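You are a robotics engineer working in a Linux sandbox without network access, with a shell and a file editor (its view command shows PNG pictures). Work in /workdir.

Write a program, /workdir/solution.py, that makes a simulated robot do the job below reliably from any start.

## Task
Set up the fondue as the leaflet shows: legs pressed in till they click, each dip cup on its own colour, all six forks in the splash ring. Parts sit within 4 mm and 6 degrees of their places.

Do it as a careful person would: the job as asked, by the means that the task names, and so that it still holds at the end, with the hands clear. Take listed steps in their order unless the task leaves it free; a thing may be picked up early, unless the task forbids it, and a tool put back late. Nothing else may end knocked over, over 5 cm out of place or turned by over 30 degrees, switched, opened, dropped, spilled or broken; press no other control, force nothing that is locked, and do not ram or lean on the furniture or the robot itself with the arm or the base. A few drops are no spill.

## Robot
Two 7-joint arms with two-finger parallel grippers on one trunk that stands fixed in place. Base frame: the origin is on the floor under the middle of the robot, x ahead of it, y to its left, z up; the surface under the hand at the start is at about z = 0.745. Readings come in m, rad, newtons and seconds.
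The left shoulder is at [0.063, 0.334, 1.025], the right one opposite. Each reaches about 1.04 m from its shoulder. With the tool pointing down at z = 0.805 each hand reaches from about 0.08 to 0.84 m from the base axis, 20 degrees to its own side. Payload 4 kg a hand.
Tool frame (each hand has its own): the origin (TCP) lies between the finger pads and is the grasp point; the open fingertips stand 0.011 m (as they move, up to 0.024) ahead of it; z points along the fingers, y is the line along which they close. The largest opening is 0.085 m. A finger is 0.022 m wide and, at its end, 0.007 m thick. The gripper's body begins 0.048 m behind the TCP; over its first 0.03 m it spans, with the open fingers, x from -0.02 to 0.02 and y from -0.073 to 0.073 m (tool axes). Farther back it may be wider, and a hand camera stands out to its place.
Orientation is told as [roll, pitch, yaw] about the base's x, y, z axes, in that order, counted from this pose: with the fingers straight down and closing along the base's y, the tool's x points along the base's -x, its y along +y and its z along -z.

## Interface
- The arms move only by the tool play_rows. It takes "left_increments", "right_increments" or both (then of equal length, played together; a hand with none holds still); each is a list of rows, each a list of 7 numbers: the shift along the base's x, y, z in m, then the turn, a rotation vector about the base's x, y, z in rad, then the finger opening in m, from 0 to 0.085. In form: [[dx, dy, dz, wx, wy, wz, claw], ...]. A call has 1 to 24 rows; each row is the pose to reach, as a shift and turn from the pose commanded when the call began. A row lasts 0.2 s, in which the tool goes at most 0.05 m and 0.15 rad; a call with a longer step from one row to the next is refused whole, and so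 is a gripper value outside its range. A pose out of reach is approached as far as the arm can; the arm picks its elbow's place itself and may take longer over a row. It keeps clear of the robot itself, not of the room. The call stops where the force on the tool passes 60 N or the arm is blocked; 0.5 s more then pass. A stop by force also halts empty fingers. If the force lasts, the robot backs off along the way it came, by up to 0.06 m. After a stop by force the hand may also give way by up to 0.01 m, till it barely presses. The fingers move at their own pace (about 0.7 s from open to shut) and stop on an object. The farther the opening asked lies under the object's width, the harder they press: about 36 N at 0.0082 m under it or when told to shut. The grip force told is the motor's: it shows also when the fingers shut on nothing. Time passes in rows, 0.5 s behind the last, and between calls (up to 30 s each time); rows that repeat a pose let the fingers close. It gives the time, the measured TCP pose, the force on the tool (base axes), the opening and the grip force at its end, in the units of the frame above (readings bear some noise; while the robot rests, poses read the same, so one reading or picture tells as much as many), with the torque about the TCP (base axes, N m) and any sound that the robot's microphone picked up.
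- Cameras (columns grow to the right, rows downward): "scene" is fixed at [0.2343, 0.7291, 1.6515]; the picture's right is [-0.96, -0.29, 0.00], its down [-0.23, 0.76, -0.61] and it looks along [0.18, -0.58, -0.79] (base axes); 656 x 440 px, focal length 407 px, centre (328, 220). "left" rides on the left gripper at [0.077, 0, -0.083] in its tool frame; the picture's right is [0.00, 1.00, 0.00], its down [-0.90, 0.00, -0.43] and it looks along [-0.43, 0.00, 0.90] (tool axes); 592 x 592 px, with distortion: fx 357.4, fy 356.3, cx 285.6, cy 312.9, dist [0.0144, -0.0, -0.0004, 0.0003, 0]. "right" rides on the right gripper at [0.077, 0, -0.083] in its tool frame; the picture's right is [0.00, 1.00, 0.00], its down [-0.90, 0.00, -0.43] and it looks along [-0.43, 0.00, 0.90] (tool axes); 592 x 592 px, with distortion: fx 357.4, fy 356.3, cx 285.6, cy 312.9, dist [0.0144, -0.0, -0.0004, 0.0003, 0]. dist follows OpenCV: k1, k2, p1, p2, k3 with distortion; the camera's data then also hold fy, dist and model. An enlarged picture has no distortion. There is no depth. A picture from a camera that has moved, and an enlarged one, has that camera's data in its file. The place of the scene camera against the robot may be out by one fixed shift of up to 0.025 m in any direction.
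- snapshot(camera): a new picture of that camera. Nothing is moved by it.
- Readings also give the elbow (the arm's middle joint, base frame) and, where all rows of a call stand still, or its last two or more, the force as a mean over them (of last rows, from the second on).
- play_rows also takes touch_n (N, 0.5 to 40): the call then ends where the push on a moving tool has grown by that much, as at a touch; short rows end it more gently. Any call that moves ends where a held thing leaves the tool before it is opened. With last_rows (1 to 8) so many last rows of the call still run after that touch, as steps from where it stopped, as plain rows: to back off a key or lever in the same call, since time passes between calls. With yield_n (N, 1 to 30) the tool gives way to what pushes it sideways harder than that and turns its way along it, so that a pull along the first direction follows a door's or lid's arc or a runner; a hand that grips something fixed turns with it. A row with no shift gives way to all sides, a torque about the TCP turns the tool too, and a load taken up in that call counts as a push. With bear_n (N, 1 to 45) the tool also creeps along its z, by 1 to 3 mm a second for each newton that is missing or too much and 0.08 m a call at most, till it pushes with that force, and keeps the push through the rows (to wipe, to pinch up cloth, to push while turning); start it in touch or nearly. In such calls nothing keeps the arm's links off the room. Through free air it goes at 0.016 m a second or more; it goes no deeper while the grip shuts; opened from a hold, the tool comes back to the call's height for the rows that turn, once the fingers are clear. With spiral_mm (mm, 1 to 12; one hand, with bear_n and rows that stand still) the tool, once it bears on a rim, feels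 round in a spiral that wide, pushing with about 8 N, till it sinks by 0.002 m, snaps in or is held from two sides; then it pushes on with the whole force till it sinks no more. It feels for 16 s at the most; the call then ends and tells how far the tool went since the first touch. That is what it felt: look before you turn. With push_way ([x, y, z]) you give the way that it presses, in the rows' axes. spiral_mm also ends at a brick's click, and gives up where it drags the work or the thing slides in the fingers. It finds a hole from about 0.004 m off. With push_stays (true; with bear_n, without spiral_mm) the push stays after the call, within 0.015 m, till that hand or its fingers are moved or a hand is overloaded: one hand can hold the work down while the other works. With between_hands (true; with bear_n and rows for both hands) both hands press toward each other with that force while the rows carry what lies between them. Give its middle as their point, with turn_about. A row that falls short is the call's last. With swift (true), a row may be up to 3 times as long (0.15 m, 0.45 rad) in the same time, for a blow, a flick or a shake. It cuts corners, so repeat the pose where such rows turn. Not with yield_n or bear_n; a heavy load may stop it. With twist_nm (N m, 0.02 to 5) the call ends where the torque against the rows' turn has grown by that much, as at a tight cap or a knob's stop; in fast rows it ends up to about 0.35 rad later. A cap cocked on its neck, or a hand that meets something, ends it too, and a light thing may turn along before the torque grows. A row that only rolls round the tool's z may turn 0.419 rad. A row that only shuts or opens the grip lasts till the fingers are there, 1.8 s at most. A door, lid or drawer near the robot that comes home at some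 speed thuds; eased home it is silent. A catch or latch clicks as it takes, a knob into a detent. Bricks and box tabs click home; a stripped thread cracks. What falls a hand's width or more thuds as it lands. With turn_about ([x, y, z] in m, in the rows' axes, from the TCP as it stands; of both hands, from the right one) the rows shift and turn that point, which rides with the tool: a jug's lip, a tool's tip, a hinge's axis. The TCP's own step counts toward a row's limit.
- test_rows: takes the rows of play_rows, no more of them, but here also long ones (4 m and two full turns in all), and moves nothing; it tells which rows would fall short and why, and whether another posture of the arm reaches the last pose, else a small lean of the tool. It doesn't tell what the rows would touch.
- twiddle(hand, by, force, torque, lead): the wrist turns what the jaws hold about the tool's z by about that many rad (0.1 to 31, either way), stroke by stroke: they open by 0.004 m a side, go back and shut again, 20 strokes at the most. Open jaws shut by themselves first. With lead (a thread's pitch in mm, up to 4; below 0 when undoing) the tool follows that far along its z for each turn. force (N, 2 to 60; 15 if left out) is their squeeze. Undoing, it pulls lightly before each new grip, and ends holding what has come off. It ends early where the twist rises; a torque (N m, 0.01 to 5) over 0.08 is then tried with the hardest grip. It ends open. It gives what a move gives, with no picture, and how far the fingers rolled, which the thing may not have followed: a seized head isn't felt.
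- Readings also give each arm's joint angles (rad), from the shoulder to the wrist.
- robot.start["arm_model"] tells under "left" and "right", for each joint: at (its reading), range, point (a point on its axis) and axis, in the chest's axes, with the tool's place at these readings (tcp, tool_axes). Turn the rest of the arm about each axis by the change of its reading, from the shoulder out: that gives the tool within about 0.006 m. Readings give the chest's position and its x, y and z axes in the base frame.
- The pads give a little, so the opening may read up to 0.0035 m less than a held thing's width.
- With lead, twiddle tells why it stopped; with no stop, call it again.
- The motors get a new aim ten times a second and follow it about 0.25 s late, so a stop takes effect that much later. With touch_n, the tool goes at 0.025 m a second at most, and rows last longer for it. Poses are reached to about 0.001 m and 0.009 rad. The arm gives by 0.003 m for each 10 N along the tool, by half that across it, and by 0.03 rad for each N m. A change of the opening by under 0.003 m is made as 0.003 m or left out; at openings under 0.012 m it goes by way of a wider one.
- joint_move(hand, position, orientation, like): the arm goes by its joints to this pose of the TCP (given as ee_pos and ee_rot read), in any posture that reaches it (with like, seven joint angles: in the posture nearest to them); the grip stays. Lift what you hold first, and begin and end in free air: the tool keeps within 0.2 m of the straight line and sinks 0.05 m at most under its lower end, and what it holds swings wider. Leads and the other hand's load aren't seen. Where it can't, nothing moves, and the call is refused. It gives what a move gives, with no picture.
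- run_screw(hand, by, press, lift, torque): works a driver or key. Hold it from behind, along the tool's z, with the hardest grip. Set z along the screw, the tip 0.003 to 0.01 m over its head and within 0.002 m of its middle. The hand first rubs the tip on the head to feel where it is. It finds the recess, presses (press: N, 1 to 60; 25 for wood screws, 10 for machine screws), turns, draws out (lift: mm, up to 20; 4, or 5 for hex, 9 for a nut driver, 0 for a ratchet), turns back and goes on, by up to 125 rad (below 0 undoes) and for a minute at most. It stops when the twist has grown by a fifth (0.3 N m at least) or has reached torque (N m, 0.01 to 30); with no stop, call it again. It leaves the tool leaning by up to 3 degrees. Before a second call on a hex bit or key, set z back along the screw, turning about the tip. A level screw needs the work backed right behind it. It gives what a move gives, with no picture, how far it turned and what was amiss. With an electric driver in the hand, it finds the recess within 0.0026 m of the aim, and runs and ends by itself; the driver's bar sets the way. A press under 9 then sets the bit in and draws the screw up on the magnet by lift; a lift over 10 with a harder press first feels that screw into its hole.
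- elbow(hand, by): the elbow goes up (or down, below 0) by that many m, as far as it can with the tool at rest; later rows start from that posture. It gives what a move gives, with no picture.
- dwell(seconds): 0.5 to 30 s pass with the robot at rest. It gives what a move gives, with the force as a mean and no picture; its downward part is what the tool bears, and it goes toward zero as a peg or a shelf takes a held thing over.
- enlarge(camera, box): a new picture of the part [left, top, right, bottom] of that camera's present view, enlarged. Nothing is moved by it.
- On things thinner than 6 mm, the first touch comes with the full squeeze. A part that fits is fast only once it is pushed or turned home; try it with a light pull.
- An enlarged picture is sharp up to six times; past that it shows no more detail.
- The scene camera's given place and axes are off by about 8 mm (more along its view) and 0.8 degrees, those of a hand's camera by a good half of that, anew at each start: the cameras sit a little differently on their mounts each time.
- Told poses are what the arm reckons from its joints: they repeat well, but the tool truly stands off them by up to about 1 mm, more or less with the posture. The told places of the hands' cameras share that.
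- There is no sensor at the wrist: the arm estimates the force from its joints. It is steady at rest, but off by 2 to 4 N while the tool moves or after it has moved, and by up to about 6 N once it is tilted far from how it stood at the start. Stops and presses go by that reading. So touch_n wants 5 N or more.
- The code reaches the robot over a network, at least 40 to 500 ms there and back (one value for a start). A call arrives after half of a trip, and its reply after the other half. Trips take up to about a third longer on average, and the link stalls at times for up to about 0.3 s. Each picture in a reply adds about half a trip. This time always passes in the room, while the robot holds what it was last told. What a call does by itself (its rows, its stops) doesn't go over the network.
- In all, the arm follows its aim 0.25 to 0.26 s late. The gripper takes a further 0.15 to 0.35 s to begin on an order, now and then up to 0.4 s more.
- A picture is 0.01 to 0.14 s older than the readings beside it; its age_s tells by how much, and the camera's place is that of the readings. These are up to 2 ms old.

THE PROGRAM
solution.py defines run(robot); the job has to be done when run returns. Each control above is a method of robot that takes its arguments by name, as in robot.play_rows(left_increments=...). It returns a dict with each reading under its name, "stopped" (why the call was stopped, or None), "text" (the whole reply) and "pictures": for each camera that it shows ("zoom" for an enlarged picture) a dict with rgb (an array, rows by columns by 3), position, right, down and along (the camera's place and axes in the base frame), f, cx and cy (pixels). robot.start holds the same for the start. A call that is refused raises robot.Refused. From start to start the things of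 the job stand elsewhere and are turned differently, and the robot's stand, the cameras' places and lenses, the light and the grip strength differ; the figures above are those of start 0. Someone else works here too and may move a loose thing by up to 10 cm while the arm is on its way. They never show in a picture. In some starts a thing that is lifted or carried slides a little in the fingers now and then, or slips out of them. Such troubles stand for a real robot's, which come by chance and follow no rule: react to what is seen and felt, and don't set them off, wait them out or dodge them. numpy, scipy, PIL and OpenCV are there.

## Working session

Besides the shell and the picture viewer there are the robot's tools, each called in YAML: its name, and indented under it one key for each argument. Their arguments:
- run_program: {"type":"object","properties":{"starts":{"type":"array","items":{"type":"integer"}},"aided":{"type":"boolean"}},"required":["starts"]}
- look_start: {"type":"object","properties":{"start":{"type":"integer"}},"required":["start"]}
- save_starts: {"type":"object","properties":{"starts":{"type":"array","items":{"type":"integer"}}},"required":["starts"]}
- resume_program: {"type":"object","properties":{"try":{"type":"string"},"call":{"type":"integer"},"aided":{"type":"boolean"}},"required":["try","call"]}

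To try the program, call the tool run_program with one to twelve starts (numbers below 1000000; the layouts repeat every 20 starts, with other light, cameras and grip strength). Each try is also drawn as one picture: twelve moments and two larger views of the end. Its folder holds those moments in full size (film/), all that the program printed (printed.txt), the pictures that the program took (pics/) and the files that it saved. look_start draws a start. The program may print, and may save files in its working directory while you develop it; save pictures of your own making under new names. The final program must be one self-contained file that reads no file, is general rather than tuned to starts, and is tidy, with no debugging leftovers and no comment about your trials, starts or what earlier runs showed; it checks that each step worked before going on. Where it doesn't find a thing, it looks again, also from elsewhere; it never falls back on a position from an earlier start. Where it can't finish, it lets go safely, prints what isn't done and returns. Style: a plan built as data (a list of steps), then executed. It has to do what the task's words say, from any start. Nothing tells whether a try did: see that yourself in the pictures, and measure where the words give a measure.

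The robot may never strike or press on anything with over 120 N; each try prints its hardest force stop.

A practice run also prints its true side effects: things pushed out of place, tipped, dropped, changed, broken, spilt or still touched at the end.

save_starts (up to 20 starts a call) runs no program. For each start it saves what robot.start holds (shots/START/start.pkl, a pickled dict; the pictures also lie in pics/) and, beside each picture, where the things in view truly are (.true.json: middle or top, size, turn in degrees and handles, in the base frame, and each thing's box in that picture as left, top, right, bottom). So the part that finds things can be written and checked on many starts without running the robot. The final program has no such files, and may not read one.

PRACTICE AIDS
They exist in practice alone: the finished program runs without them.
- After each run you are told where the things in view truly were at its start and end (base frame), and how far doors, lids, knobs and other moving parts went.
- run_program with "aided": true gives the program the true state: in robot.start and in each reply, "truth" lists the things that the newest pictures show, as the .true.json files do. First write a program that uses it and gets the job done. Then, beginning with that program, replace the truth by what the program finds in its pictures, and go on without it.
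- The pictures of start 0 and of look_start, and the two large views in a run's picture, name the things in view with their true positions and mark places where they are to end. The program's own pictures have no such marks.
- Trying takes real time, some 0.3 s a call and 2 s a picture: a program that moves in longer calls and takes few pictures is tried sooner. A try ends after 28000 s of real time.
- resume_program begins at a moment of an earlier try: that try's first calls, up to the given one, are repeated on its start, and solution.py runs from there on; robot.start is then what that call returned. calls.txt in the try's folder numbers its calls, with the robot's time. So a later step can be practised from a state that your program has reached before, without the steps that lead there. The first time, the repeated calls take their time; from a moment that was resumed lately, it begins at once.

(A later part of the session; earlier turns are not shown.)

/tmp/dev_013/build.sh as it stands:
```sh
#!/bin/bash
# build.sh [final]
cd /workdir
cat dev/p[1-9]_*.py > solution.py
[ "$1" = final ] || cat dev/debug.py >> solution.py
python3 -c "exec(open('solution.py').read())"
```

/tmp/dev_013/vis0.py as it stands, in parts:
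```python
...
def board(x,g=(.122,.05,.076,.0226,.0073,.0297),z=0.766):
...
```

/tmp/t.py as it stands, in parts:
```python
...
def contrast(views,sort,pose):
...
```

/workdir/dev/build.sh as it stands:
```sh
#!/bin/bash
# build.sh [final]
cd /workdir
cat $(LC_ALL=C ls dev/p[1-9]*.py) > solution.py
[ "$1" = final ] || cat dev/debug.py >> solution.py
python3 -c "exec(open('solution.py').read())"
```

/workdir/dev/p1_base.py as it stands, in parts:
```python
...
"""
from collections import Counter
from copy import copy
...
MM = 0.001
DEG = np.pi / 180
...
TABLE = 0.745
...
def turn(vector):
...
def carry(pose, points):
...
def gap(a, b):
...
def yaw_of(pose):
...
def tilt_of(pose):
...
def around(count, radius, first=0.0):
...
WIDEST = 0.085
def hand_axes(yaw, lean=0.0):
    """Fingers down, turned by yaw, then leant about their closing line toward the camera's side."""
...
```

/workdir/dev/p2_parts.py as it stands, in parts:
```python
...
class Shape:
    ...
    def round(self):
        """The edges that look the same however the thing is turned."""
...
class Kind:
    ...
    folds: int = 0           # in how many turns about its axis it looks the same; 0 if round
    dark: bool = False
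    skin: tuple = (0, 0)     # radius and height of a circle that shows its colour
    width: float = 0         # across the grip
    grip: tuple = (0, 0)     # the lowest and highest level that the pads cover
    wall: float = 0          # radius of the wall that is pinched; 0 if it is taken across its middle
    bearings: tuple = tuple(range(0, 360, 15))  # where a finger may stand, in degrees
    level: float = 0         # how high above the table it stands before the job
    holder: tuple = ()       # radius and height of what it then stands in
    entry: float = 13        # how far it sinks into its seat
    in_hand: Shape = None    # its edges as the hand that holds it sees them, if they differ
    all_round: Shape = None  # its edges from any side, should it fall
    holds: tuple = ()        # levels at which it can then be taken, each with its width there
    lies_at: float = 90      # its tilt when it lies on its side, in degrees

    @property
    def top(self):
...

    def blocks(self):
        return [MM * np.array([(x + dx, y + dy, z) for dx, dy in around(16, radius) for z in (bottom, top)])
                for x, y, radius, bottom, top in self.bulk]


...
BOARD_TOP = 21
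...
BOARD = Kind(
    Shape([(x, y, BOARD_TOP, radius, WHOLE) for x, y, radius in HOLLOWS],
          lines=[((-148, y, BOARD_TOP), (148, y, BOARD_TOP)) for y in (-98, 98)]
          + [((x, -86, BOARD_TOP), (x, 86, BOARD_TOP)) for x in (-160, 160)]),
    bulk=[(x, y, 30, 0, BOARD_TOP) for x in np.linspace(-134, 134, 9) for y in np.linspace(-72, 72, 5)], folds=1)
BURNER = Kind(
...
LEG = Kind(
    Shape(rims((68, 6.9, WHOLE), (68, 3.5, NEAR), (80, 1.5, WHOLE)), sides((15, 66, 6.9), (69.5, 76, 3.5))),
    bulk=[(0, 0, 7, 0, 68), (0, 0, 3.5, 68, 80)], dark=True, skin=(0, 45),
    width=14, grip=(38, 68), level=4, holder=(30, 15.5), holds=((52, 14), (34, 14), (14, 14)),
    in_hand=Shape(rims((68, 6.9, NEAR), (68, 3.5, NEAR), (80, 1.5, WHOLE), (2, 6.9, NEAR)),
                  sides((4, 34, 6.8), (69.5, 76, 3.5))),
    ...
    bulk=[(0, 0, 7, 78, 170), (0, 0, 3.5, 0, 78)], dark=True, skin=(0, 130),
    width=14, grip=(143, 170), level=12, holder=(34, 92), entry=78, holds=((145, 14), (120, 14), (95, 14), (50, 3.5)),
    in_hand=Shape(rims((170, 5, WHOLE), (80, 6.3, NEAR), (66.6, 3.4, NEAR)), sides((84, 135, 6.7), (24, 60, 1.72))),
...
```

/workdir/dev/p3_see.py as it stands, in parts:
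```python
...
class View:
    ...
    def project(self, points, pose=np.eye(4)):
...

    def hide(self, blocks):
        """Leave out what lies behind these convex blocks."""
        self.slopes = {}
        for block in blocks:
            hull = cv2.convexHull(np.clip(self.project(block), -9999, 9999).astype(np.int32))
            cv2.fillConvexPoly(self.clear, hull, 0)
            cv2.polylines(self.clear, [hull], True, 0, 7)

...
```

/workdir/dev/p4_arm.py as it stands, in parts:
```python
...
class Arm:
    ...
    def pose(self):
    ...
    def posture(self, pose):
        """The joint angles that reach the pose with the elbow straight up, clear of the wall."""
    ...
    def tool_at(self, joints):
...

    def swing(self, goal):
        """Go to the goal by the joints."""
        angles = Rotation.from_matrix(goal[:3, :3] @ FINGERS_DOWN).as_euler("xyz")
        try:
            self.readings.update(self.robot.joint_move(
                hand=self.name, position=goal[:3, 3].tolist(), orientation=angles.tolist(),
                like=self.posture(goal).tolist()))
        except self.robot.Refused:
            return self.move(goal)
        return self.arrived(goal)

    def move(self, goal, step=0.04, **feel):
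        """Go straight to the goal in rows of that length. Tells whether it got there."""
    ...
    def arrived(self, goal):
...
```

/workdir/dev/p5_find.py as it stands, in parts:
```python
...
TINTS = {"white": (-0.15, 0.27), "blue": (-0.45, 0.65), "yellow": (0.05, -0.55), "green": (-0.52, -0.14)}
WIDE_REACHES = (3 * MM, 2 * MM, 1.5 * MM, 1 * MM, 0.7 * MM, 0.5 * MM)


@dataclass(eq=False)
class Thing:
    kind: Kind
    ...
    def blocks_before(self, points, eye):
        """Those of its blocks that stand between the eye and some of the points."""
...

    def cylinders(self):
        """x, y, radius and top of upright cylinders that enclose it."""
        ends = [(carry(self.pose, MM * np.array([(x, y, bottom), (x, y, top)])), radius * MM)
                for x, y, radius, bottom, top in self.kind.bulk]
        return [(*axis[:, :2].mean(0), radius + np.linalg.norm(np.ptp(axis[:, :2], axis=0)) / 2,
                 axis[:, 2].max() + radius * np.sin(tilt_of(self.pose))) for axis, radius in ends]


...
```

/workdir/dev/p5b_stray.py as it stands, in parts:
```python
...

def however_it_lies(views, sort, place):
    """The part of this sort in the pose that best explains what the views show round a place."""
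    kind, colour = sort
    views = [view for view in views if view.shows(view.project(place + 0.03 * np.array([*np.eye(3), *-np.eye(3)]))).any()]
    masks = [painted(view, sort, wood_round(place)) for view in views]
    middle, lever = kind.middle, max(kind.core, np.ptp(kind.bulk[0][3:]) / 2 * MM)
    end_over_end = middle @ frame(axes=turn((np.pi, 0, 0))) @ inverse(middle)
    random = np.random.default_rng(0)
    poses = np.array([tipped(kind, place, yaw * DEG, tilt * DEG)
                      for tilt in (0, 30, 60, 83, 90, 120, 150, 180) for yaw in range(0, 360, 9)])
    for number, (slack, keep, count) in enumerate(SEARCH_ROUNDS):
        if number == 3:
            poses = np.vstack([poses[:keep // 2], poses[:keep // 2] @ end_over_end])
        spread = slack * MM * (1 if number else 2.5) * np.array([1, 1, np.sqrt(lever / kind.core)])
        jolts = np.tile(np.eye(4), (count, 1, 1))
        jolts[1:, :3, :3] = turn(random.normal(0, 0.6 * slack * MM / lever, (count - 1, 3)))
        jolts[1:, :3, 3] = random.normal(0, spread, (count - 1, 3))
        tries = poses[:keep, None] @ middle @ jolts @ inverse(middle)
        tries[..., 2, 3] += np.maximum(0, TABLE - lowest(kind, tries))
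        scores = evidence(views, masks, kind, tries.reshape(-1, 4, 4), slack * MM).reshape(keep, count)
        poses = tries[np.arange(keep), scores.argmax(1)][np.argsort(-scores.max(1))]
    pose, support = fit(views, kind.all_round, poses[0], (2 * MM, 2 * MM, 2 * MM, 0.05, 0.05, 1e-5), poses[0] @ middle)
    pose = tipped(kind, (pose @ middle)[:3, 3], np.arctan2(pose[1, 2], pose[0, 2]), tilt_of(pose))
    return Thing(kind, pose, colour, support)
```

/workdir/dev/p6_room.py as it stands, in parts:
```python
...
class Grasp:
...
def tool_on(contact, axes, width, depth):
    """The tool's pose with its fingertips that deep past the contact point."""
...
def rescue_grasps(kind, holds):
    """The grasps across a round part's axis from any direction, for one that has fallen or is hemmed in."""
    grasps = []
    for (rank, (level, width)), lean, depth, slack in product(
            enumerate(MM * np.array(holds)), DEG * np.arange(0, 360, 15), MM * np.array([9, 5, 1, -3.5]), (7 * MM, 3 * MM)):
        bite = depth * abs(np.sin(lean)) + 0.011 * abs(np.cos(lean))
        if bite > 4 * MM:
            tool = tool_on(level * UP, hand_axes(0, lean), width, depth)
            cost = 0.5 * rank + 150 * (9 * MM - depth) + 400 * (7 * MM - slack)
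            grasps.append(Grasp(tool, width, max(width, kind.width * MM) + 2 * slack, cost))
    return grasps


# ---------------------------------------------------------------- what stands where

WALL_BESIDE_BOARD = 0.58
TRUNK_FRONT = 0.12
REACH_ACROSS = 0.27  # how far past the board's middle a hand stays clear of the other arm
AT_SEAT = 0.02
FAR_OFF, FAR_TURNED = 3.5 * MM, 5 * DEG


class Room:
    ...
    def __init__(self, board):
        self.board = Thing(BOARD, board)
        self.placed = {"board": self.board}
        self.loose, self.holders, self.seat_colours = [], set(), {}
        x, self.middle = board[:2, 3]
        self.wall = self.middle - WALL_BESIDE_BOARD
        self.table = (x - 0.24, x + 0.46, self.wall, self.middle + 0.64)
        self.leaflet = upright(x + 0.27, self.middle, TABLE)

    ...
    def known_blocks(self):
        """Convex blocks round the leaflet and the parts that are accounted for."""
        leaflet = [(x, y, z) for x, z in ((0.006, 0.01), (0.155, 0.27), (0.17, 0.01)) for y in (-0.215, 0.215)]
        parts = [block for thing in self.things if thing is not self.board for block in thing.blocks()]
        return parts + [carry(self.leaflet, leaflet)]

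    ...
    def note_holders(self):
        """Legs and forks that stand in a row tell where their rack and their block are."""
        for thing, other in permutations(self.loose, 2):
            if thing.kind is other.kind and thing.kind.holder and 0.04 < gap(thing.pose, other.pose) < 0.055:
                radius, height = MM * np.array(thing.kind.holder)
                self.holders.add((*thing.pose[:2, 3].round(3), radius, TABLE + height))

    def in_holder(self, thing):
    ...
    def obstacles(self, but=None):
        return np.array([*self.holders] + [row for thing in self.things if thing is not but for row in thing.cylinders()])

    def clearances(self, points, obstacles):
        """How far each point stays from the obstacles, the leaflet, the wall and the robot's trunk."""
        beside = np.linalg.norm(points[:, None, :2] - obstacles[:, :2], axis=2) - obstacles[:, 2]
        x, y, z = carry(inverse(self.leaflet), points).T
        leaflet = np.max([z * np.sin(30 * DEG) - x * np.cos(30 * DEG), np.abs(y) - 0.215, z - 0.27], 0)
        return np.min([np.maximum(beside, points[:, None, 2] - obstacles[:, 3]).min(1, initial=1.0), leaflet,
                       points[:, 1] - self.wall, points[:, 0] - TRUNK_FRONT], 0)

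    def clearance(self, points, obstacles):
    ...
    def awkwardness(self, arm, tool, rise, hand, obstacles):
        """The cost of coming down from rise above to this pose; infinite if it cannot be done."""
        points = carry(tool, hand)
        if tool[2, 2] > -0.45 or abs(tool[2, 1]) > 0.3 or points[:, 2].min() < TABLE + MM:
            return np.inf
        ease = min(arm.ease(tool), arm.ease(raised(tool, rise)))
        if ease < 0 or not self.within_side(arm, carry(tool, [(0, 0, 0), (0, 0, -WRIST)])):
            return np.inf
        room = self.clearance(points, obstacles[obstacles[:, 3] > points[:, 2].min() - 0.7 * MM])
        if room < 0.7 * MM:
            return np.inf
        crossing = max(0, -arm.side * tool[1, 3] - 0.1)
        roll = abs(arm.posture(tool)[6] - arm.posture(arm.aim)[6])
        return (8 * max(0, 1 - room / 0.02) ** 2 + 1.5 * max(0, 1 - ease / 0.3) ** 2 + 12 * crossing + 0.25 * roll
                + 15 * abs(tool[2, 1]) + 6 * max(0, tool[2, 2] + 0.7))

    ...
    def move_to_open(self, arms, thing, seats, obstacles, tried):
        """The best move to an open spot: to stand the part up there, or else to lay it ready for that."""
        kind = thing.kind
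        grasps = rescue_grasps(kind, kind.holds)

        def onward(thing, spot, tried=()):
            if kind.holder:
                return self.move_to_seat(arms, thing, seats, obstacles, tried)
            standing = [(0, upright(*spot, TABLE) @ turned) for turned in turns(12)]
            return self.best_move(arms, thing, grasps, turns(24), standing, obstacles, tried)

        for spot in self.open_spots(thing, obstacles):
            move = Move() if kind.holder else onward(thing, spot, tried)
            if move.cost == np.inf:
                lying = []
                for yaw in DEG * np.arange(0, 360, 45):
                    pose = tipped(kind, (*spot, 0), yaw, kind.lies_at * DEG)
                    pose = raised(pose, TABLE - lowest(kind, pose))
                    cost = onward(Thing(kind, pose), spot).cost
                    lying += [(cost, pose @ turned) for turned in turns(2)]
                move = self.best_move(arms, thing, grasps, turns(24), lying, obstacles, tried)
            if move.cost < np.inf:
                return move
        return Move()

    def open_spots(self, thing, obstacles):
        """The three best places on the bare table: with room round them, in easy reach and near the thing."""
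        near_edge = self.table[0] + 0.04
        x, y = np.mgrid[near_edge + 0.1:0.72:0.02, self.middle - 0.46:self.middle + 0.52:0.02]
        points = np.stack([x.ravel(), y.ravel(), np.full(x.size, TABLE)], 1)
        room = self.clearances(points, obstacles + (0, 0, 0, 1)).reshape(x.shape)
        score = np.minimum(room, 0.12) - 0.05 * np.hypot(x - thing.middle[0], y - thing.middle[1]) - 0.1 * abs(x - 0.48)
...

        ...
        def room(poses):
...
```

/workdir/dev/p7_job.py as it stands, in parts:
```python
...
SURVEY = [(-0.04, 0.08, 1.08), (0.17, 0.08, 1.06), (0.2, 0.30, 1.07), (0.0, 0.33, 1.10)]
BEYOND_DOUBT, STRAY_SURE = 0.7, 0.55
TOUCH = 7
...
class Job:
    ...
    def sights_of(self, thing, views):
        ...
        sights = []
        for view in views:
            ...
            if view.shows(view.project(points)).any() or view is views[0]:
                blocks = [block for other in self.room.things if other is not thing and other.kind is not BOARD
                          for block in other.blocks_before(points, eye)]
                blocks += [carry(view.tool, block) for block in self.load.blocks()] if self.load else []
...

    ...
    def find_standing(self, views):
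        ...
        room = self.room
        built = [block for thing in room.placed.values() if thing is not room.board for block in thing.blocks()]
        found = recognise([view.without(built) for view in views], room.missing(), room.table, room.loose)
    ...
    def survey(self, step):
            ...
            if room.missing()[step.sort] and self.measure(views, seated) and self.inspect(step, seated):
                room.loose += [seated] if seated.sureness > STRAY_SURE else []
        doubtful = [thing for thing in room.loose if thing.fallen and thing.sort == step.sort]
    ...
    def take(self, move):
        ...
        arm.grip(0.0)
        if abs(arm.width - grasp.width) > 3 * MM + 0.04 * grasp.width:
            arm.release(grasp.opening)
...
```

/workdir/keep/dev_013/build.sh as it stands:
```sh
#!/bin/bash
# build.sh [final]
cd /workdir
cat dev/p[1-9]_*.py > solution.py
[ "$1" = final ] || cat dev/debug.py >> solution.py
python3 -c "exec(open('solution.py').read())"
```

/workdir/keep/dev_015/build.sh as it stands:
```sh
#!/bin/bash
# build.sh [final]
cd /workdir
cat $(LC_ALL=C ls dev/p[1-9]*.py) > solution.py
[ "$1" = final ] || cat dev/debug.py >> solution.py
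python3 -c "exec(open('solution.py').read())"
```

```bash
cd /workdir; python3 - <<'EOF'
import re
def sub(f, a, b, n=1):
    s = open(f).read(); assert s.count(a) >= 1, (f, a); assert n != 1 or s.count(a) == 1, (f, a, s.count(a))
    open(f, 'w').write(s.replace(a, b))

# swing in halves
sub('dev/p4_arm.py', '''    def swing(self, goal):
        """Go to the goal by the joints."""''', '''    def swing(self, goal, splits=2):
        """Go to the goal by the joints; in halves if that is refused, and at last in a straight line."""''')
sub('dev/p4_arm.py', '''            return self.move(goal)
        return self.arrived(goal)''', '''            halfway = self.tool_at((self.posture(self.aim) + self.posture(goal)) / 2)
            return all(self.swing(pose, splits - 1) for pose in (halfway, goal)) if splits else self.move(goal)
        return self.arrived(goal)''')

# hulls
sub('dev/p3_see.py', '''    def hide(self, blocks):
        """Leave out what lies behind these convex blocks."""
        self.slopes = {}
        for block in blocks:
            hull = cv2.convexHull(np.clip(self.project(block), -9999, 9999).astype(np.int32))
''', '''    def hull(self, block):
        return cv2.convexHull(np.clip(self.project(block), -9999, 9999).astype(np.int32))

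    def hide(self, blocks):
        """Leave out what lies behind these convex blocks."""
        self.slopes = {}
        for hull in map(self.hull, blocks):
''')
sub('dev/p2_parts.py', '''    def blocks(self):
        return [MM * np.array([(x + dx, y + dy, z) for dx, dy in around(16, radius) for z in (bottom, top)])
                for x, y, radius, bottom, top in self.bulk]
''', '''    def blocks(self, margin=0):
        return [MM * np.array([(x + dx, y + dy, z) for dx, dy in around(16, radius + margin)
                               for z in (bottom - margin, top + margin)]) for x, y, radius, bottom, top in self.bulk]
''')
sub('dev/p2_parts.py', '''    bulk=[(x, y, 30, 0, BOARD_TOP) for x in np.linspace(-134, 134, 9) for y in np.linspace(-72, 72, 5)], folds=1)''',
    '''    bulk=[], folds=1)''')
sub('dev/p2_parts.py', "holder: tuple = ()       # radius and height of what it then stands in", "holder: float = 0        # height of the rack or block that it then stands in")
sub('dev/p2_parts.py', "holder=(30, 15.5)", "holder=15.5")
sub('dev/p2_parts.py', "holder=(34, 92)", "holder=92")

sub('dev/p5b_stray.py', '''def however_it_lies(''', '''def contrast(views, masks, kind, pose):
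    """How much more of the part's colour lies within its outline than just round it."""
    margin = 0.15 * kind.core / MM
    total = seen = 0.0
    for view, mask in zip(views, masks):
        outer, inner = (view.hull(carry(pose, kind.blocks(extra)[0])) for extra in (margin + 5, -margin))
        zones = cv2.fillConvexPoly(cv2.fillConvexPoly(np.zeros_like(mask), outer, 1), inner, 2) * view.clear
        share = min(1, (zones == 2).sum() / max(cv2.contourArea(inner), 1))
        if share > 0.1 and (zones == 1).any():
            total += share * (mask[zones == 2].mean() - mask[zones == 1].mean())
            seen += share
    return max(total, 0) / max(seen, 1.5)


def however_it_lies(''')
sub('dev/p5b_stray.py', "return Thing(kind, pose, colour, support)", "return Thing(kind, pose, colour, np.sqrt(support * contrast(views, masks, kind, pose)))")

sub('dev/p5_find.py', '''    def cylinders(self):
        """x, y, radius and top of upright cylinders that enclose it."""
        ends = [(carry(self.pose, MM * np.array([(x, y, bottom), (x, y, top)])), radius * MM)
                for x, y, radius, bottom, top in self.kind.bulk]
        return [(*axis[:, :2].mean(0), radius + np.linalg.norm(np.ptp(axis[:, :2], axis=0)) / 2,
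                 axis[:, 2].max() + radius * np.sin(tilt_of(self.pose))) for axis, radius in ends]
''', '''    def footprints(self):
        bearing, slant = np.arctan2(self.pose[1, 2], self.pose[0, 2]), np.sin(tilt_of(self.pose))
        for x, y, radius, bottom, top in MM * np.array(self.kind.bulk).reshape(-1, 5):
            ends = carry(self.pose, [(x, y, bottom), (x, y, top)])
            yield Footprint(*ends[:, :2].mean(0), bearing, slant * (top - bottom) / 2, 0, radius,
                            ends[:, 2].max() + slant * radius)
''')
sub('dev/p5_find.py', '''@dataclass(eq=False)
class Thing:''', '''# An obstacle from above: a rectangle that is widened all round by the radius, and the height of its top.
Footprint = namedtuple("Footprint", "x y yaw half_length half_width radius top")


@dataclass(eq=False)
class Thing:''')
sub('dev/p5_find.py', "WIDE_REACHES = (3 * MM, 2 * MM, 1.5 * MM, 1 * MM, 0.7 * MM, 0.5 * MM)\n\n\n", "WIDE_REACHES = (3 * MM, 2 * MM, 1.5 * MM, 1 * MM, 0.7 * MM, 0.5 * MM)\n\n")
sub('dev/p1_base.py', "from collections import Counter", "from collections import Counter, namedtuple")

f = 'dev/p6_room.py'
sub(f, "self.loose, self.holders, self.seat_colours = [], set(), {}", "self.loose, self.holders, self.seat_colours = [], [], {}")
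sub(f, '''        parts = [block for thing in self.things if thing is not self.board for block in thing.blocks()]
        return parts + [carry(self.leaflet, leaflet)]''', '''        return [block for thing in self.things for block in thing.blocks()] + [carry(self.leaflet, leaflet)]''')
sub(f, '''            if thing.kind is other.kind and thing.kind.holder and 0.04 < gap(thing.pose, other.pose) < 0.055:
                radius, height = MM * np.array(thing.kind.holder)
                self.holders.add((*thing.pose[:2, 3].round(3), radius, TABLE + height))
''', '''            in_row = thing.kind is other.kind and abs(gap(thing.pose, other.pose) - HOLDER_PITCH) < 4 * MM
            if in_row and thing.kind.holder and not self.in_holder(thing):
                dx, dy, _ = other.middle - thing.middle
                self.holders.append(Footprint(*thing.pose[:2, 3], np.arctan2(dy, dx), HOLDER_PITCH / 2, HOLDER_PITCH / 2,
                                              MM, TABLE + thing.kind.holder * MM))
''')
sub(f, '''        return np.array([*self.holders] + [row for thing in self.things if thing is not but for row in thing.cylinders()])
''', '''        board = Footprint(*self.board.pose[:2, 3], yaw_of(self.board.pose), 0.148, 0.086, 0.012, TABLE + BOARD_TOP * MM)
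        parts = [footprint for thing in self.things if thing is not but for footprint in thing.footprints()]
        return np.array([board, *self.holders, *parts])
''')
sub(f, '''        beside = np.linalg.norm(points[:, None, :2] - obstacles[:, :2], axis=2) - obstacles[:, 2]
        x, y, z = carry(inverse(self.leaflet), points).T
        leaflet = np.max([z * np.sin(30 * DEG) - x * np.cos(30 * DEG), np.abs(y) - 0.215, z - 0.27], 0)
        return np.min([np.maximum(beside, points[:, None, 2] - obstacles[:, 3]).min(1, initial=1.0), leaflet,
                       points[:, 1] - self.wall, points[:, 0] - TRUNK_FRONT], 0)
''', '''        x, y, yaw, half_length, half_width, radius, top = obstacles.T
        dx, dy, cos, sin = points[:, :1] - x, points[:, 1:2] - y, np.cos(yaw), np.sin(yaw)
        along, across = np.abs(dx * cos + dy * sin) - half_length, np.abs(dy * cos - dx * sin) - half_width
        beside = np.where(np.minimum(along, across) > 0, np.hypot(along, across), np.maximum(along, across)) - radius
        x, y, z = carry(inverse(self.leaflet), points).T
        leaflet = np.max([z * np.sin(30 * DEG) - x * np.cos(30 * DEG), np.abs(y) - 0.215, z - 0.27], 0)
        return np.min([np.maximum(beside, points[:, 2:] - top).min(1, initial=1.0), leaflet,
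                       points[:, 1] - self.wall, points[:, 0] - TRUNK_FRONT], 0)
''')
sub(f, "obstacles[obstacles[:, 3] > points", "obstacles[obstacles[:, -1] > points")
sub(f, "self.clearances(points, obstacles + (0, 0, 0, 1))", "self.clearances(points, obstacles + Footprint(0, 0, 0, 0, 0, 0, top=1))")
sub(f, "self.middle - 0.46:self.middle + 0.52:0.02]", "self.wall + 0.18:self.middle + 0.52:0.02]")
sub(f, "AT_SEAT = 0.02\n", "HOLDER_PITCH = 0.05\nAT_SEAT = 0.02\n")
sub(f, '''            grasps.append(Grasp(tool, width, max(width, kind.width * MM) + 2 * slack, cost))
    return grasps
''', '''            grasps.append(Grasp(tool, width, max(width, kind.width * MM) + 2 * slack, cost))
    return grasps


def end_grasps(kind):
    """The grasps by both ends, for a leg that lies too close to something for a finger to get between."""
    grasps = []
    for way, lean, aside in product((1, -1), DEG * np.array([0, 15, -15]), MM * np.array([0, 5, -5])):
        axes = turn((0, np.pi / 2, 0)) @ hand_axes(way * np.pi / 2, lean)
        tool = tool_on(np.array([0, aside, kind.top / 2]), axes, kind.top, 4.5 * MM - 0.011 * abs(np.sin(lean)))
        grasps.append(Grasp(tool, kind.top, WIDEST, 3 + 200 * abs(aside)))
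    return grasps
''')
sub(f, "        grasps = rescue_grasps(kind, kind.holds)\n", "        grasps = rescue_grasps(kind, kind.holds) + (end_grasps(kind) if kind is LEG else [])\n")

f = 'dev/p7_job.py'
sub(f, "BEYOND_DOUBT, STRAY_SURE = 0.7, 0.55", "BEYOND_DOUBT, SEATED_SURE, STRAY_SURE = 0.7, 0.55, 0.42")
sub(f, "seated.sureness > STRAY_SURE", "seated.sureness > SEATED_SURE")
sub(f, '''                blocks = [block for other in self.room.things if other is not thing and other.kind is not BOARD
                          for block in other.blocks_before(points, eye)]''', '''                blocks = [block for other in self.room.things if other is not thing
                          for block in other.blocks_before(points, eye)]''')
sub(f, "built = [block for thing in room.placed.values() if thing is not room.board for block in thing.blocks()]", "built = [block for thing in room.placed.values() for block in thing.blocks()]")
sub(f, "        if abs(arm.width - grasp.width) > 3 * MM + 0.04 * grasp.width:", "        if not 0.96 * grasp.width - 3 * MM < arm.width < max(grasp.width, kind.width * MM) + 3 * MM:")
EOF
grep -n "holder" dev/p*.py; dev/build.sh; time python3 dev/plansim.py 0 1 9 12 2>&1 | cut -c1-330
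```

```text
dev/p2_parts.py:63:    holder: float = 0        # height of the rack or block that it then stands in
dev/p2_parts.py:125:    width=14, grip=(38, 68), level=4, holder=15.5, holds=((52, 14), (34, 14), (14, 14)),
dev/p2_parts.py:154:    width=14, grip=(143, 170), level=12, holder=92, entry=78, holds=((145, 14), (120, 14), (95, 14), (50, 3.5)),
dev/p6_room.py:128:        self.loose, self.holders, self.seat_colours = [], [], {}
dev/p6_room.py:183:    def note_holders(self):
dev/p6_room.py:187:            if in_row and thing.kind.holder and not self.in_holder(thing):
dev/p6_room.py:189:                self.holders.append(Footprint(*thing.pose[:2, 3], np.arctan2(dy, dx), HOLDER_PITCH / 2, HOLDER_PITCH / 2,
dev/p6_room.py:190:                                              MM, TABLE + thing.kind.holder * MM))
dev/p6_room.py:192:    def in_holder(self, thing):
dev/p6_room.py:193:        return any(np.linalg.norm(thing.pose[:2, 3] - holder[:2]) < 4 * MM for holder in self.holders)
dev/p6_room.py:198:        return np.array([board, *self.holders, *parts])
dev/p6_room.py:268:            grasps = rescue_grasps(kind, kind.holds[:1]) if kind.holder else []
dev/p6_room.py:280:            if kind.holder:
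dev/p6_room.py:286:            move = Move() if kind.holder else onward(thing, spot, tried)
dev/p7_job.py:169:        """Add the missing parts that stand on the table or in their holders. Gives those."""
dev/p7_job.py:174:        room.note_holders()
dev/p7_job.py:203:                     if thing.kind.all_round and thing.sureness < BEYOND_DOUBT and not room.in_holder(thing)]
dev/plansim.py:20:    room.note_holders()
0 2s bu:l10 fl:l0 le:l0 le:l0 le:l0 wh:r0 bl:l0 ye:l0 gr:l0 po:l0 po:l0 sp:l0 fo:r0 fo:r0 fo:r0 fo:r0 fo:r0 fo:r0
1 2s bu:l20 fl:l0 le:l0 le:l0 le:l0 wh:l0 bl:l0 ye:l0 gr:l0 po:l0 po:l0 sp:l0 fo:r10 fo:r10 fo:r10 fo:r0 fo:r0 fo:r0
9 2s bu:l10 fl:l0(5) le:l0 le:l0 le:l0 wh:r0 bl:r0 ye:l0 gr:r0 po:l0 po:r0 sp:l0 fo:r0 fo:r0 fo:r0 fo:r0 fo:r0 fo:r0
12 2s bu:l0 fl:l0 le:l0 le:l0 le:l10 wh:r10 bl:l0 ye:r10 gr:l10 po:l0 po:r0 sp:l20 fo:r20 fo:r10 fo:r20 fo:r20 fo:r20 fo:r10
real	0m9.827s
user	0m9.990s
sys	0m0.040s
```

```bash
cd /workdir; (python3 dev/fallsim.py leg,fork 0 1 2 3 4 5 6 7 8 9 > /tmp/f1.txt 2>&1 &  python3 dev/fallsim.py leg,fork 10 11 12 13 14 15 16 17 18 19 > /tmp/f2.txt 2>&1; wait); grep -h -E "FAIL|Error|^\[" /tmp/f1.txt /tmp/f2.txt | cut -c1-200
```

```text
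    FAIL fork 1 [] no grasp reaches the part at [ 628.65 -369.56  751.3 ] tilt 90 yaw -127 clear 25 board [397.   9.] [1s]
    FAIL fork 6 ['r0>0OPEN(8)'] there is no free way for the hand at [ 377.  -271.   751.3] tilt 90 yaw 135 clear 7 board [397.   9.] [1s]
    FAIL fork 4 [] no grasp reaches the part at [ 450.18 -236.07  751.3 ] tilt 90 yaw 114 clear 1 board [378. 148.] [1s]
    FAIL fork 6 [] no grasp reaches the part at [ 630.32 -207.19  751.3 ] tilt 90 yaw 71 clear 35 board [378. 148.] [1s]
    FAIL fork 5 [] no grasp reaches the part at [ 528.36 -315.09  751.3 ] tilt 90 yaw 176 clear 27 board [481.  89.] [1s]
    FAIL leg 3 [] no grasp reaches the part at [856.61 328.81 751.9 ] tilt 90 yaw -174 clear 5 board [444.  78.] [1s]
    FAIL fork 1 [] no grasp reaches the part at [ 516.64 -149.26  751.3 ] tilt 90 yaw -127 clear 1 board [444.  78.] [1s]
    FAIL fork 4 [] no grasp reaches the part at [496.95 -89.02 751.3 ] tilt 90 yaw 114 clear 26 board [397. 142.] [1s]
    FAIL fork 2 [] no grasp reaches the part at [ 611.44 -116.8   751.3 ] tilt 90 yaw 91 clear 38 board [371. 133.] [1s]
    FAIL fork 5 [] no grasp reaches the part at [ 408.07 -159.79  751.3 ] tilt 90 yaw -84 clear 11 board [371. 133.] [1s]
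    FAIL fork 3 [] no grasp reaches the part at [ 468.9  -468.55  751.3 ] tilt 90 yaw 145 clear 8 board [482. -59.] [1s]
    FAIL fork 5 [] no grasp reaches the part at [ 467.95 -305.37  751.3 ] tilt 90 yaw 14 clear 6 board [482. -59.] [1s]
[(('for', 'FAIL'), 11), (('for', 'ok'), 49), (('leg', 'FAIL'), 1), (('leg', 'ok'), 29)]
    FAIL fork 5 [] no grasp reaches the part at [ 667.07 -173.57  751.3 ] tilt 90 yaw 160 clear 5 board [518. -27.] [1s]
    FAIL fork 6 [] no grasp reaches the part at [ 536.3  -347.47  751.3 ] tilt 90 yaw -59 clear 8 board [518. -27.] [1s]
    FAIL fork 4 [] no grasp reaches the part at [ 757.38 -380.15  751.3 ] tilt 90 yaw 78 clear 42 board [470.  36.] [1s]
    FAIL fork 5 [] no grasp reaches the part at [ 740.84 -153.51  751.3 ] tilt 90 yaw -111 clear 2 board [559.  60.] [1s]
    FAIL fork 6 [] no grasp reaches the part at [ 746.69 -272.65  751.3 ] tilt 90 yaw -110 clear 25 board [559.  60.] [1s]
    FAIL fork 2 [] no grasp reaches the part at [ 438.37 -345.97  751.3 ] tilt 90 yaw -100 clear 9 board [407. -55.] [1s]
    FAIL fork 4 [] no grasp reaches the part at [ 533.19 -208.    751.3 ] tilt 90 yaw 20 clear 3 board [407. -55.] [1s]
    FAIL fork 4 [] no grasp reaches the part at [ 457.64 -280.88  751.3 ] tilt 90 yaw -1 clear 8 board [410.  80.] [1s]
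    FAIL fork 5 [] no grasp reaches the part at [ 616.   -268.38  751.3 ] tilt 90 yaw -23 clear 3 board [460.  80.] [1s]
    FAIL fork 1 [] no grasp reaches the part at [497.15 -52.18 751.3 ] tilt 90 yaw -4 clear 10 board [410. 130.] [1s]
    FAIL fork 6 [] no grasp reaches the part at [ 558.56 -218.82  751.3 ] tilt 90 yaw -116 clear 3 board [410. 130.] [1s]
    FAIL fork 4 [] no grasp reaches the part at [ 603.63 -259.55  751.3 ] tilt 90 yaw 90 clear 10 board [441.  35.] [1s]
    FAIL leg 3 [] no grasp reaches the part at [592.85 233.94 751.9 ] tilt 90 yaw 171 clear 2 board [388. -41.] [1s]
    FAIL fork 4 [] no grasp reaches the part at [ 473.8 -167.9  751.3] tilt 90 yaw 78 clear 26 board [432. 118.] [1s]
    FAIL fork 6 [] no grasp reaches the part at [ 770.46 -154.12  751.3 ] tilt 90 yaw -45 clear 5 board [432. 118.] [1s]
[(('for', 'FAIL'), 14), (('for', 'ok'), 46), (('leg', 'FAIL'), 1), (('leg', 'ok'), 29)]
```

```bash
cd /workdir
dev/build.sh; tail -3 solution.py
```

```text
    except Exception:
        import traceback; _log(traceback.format_exc()); raise
    import resource; _log('peak MB', resource.getrusage(resource.RUSAGE_SELF).ru_maxrss // 1000, 'cpu', round(_time.process_time()))
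```

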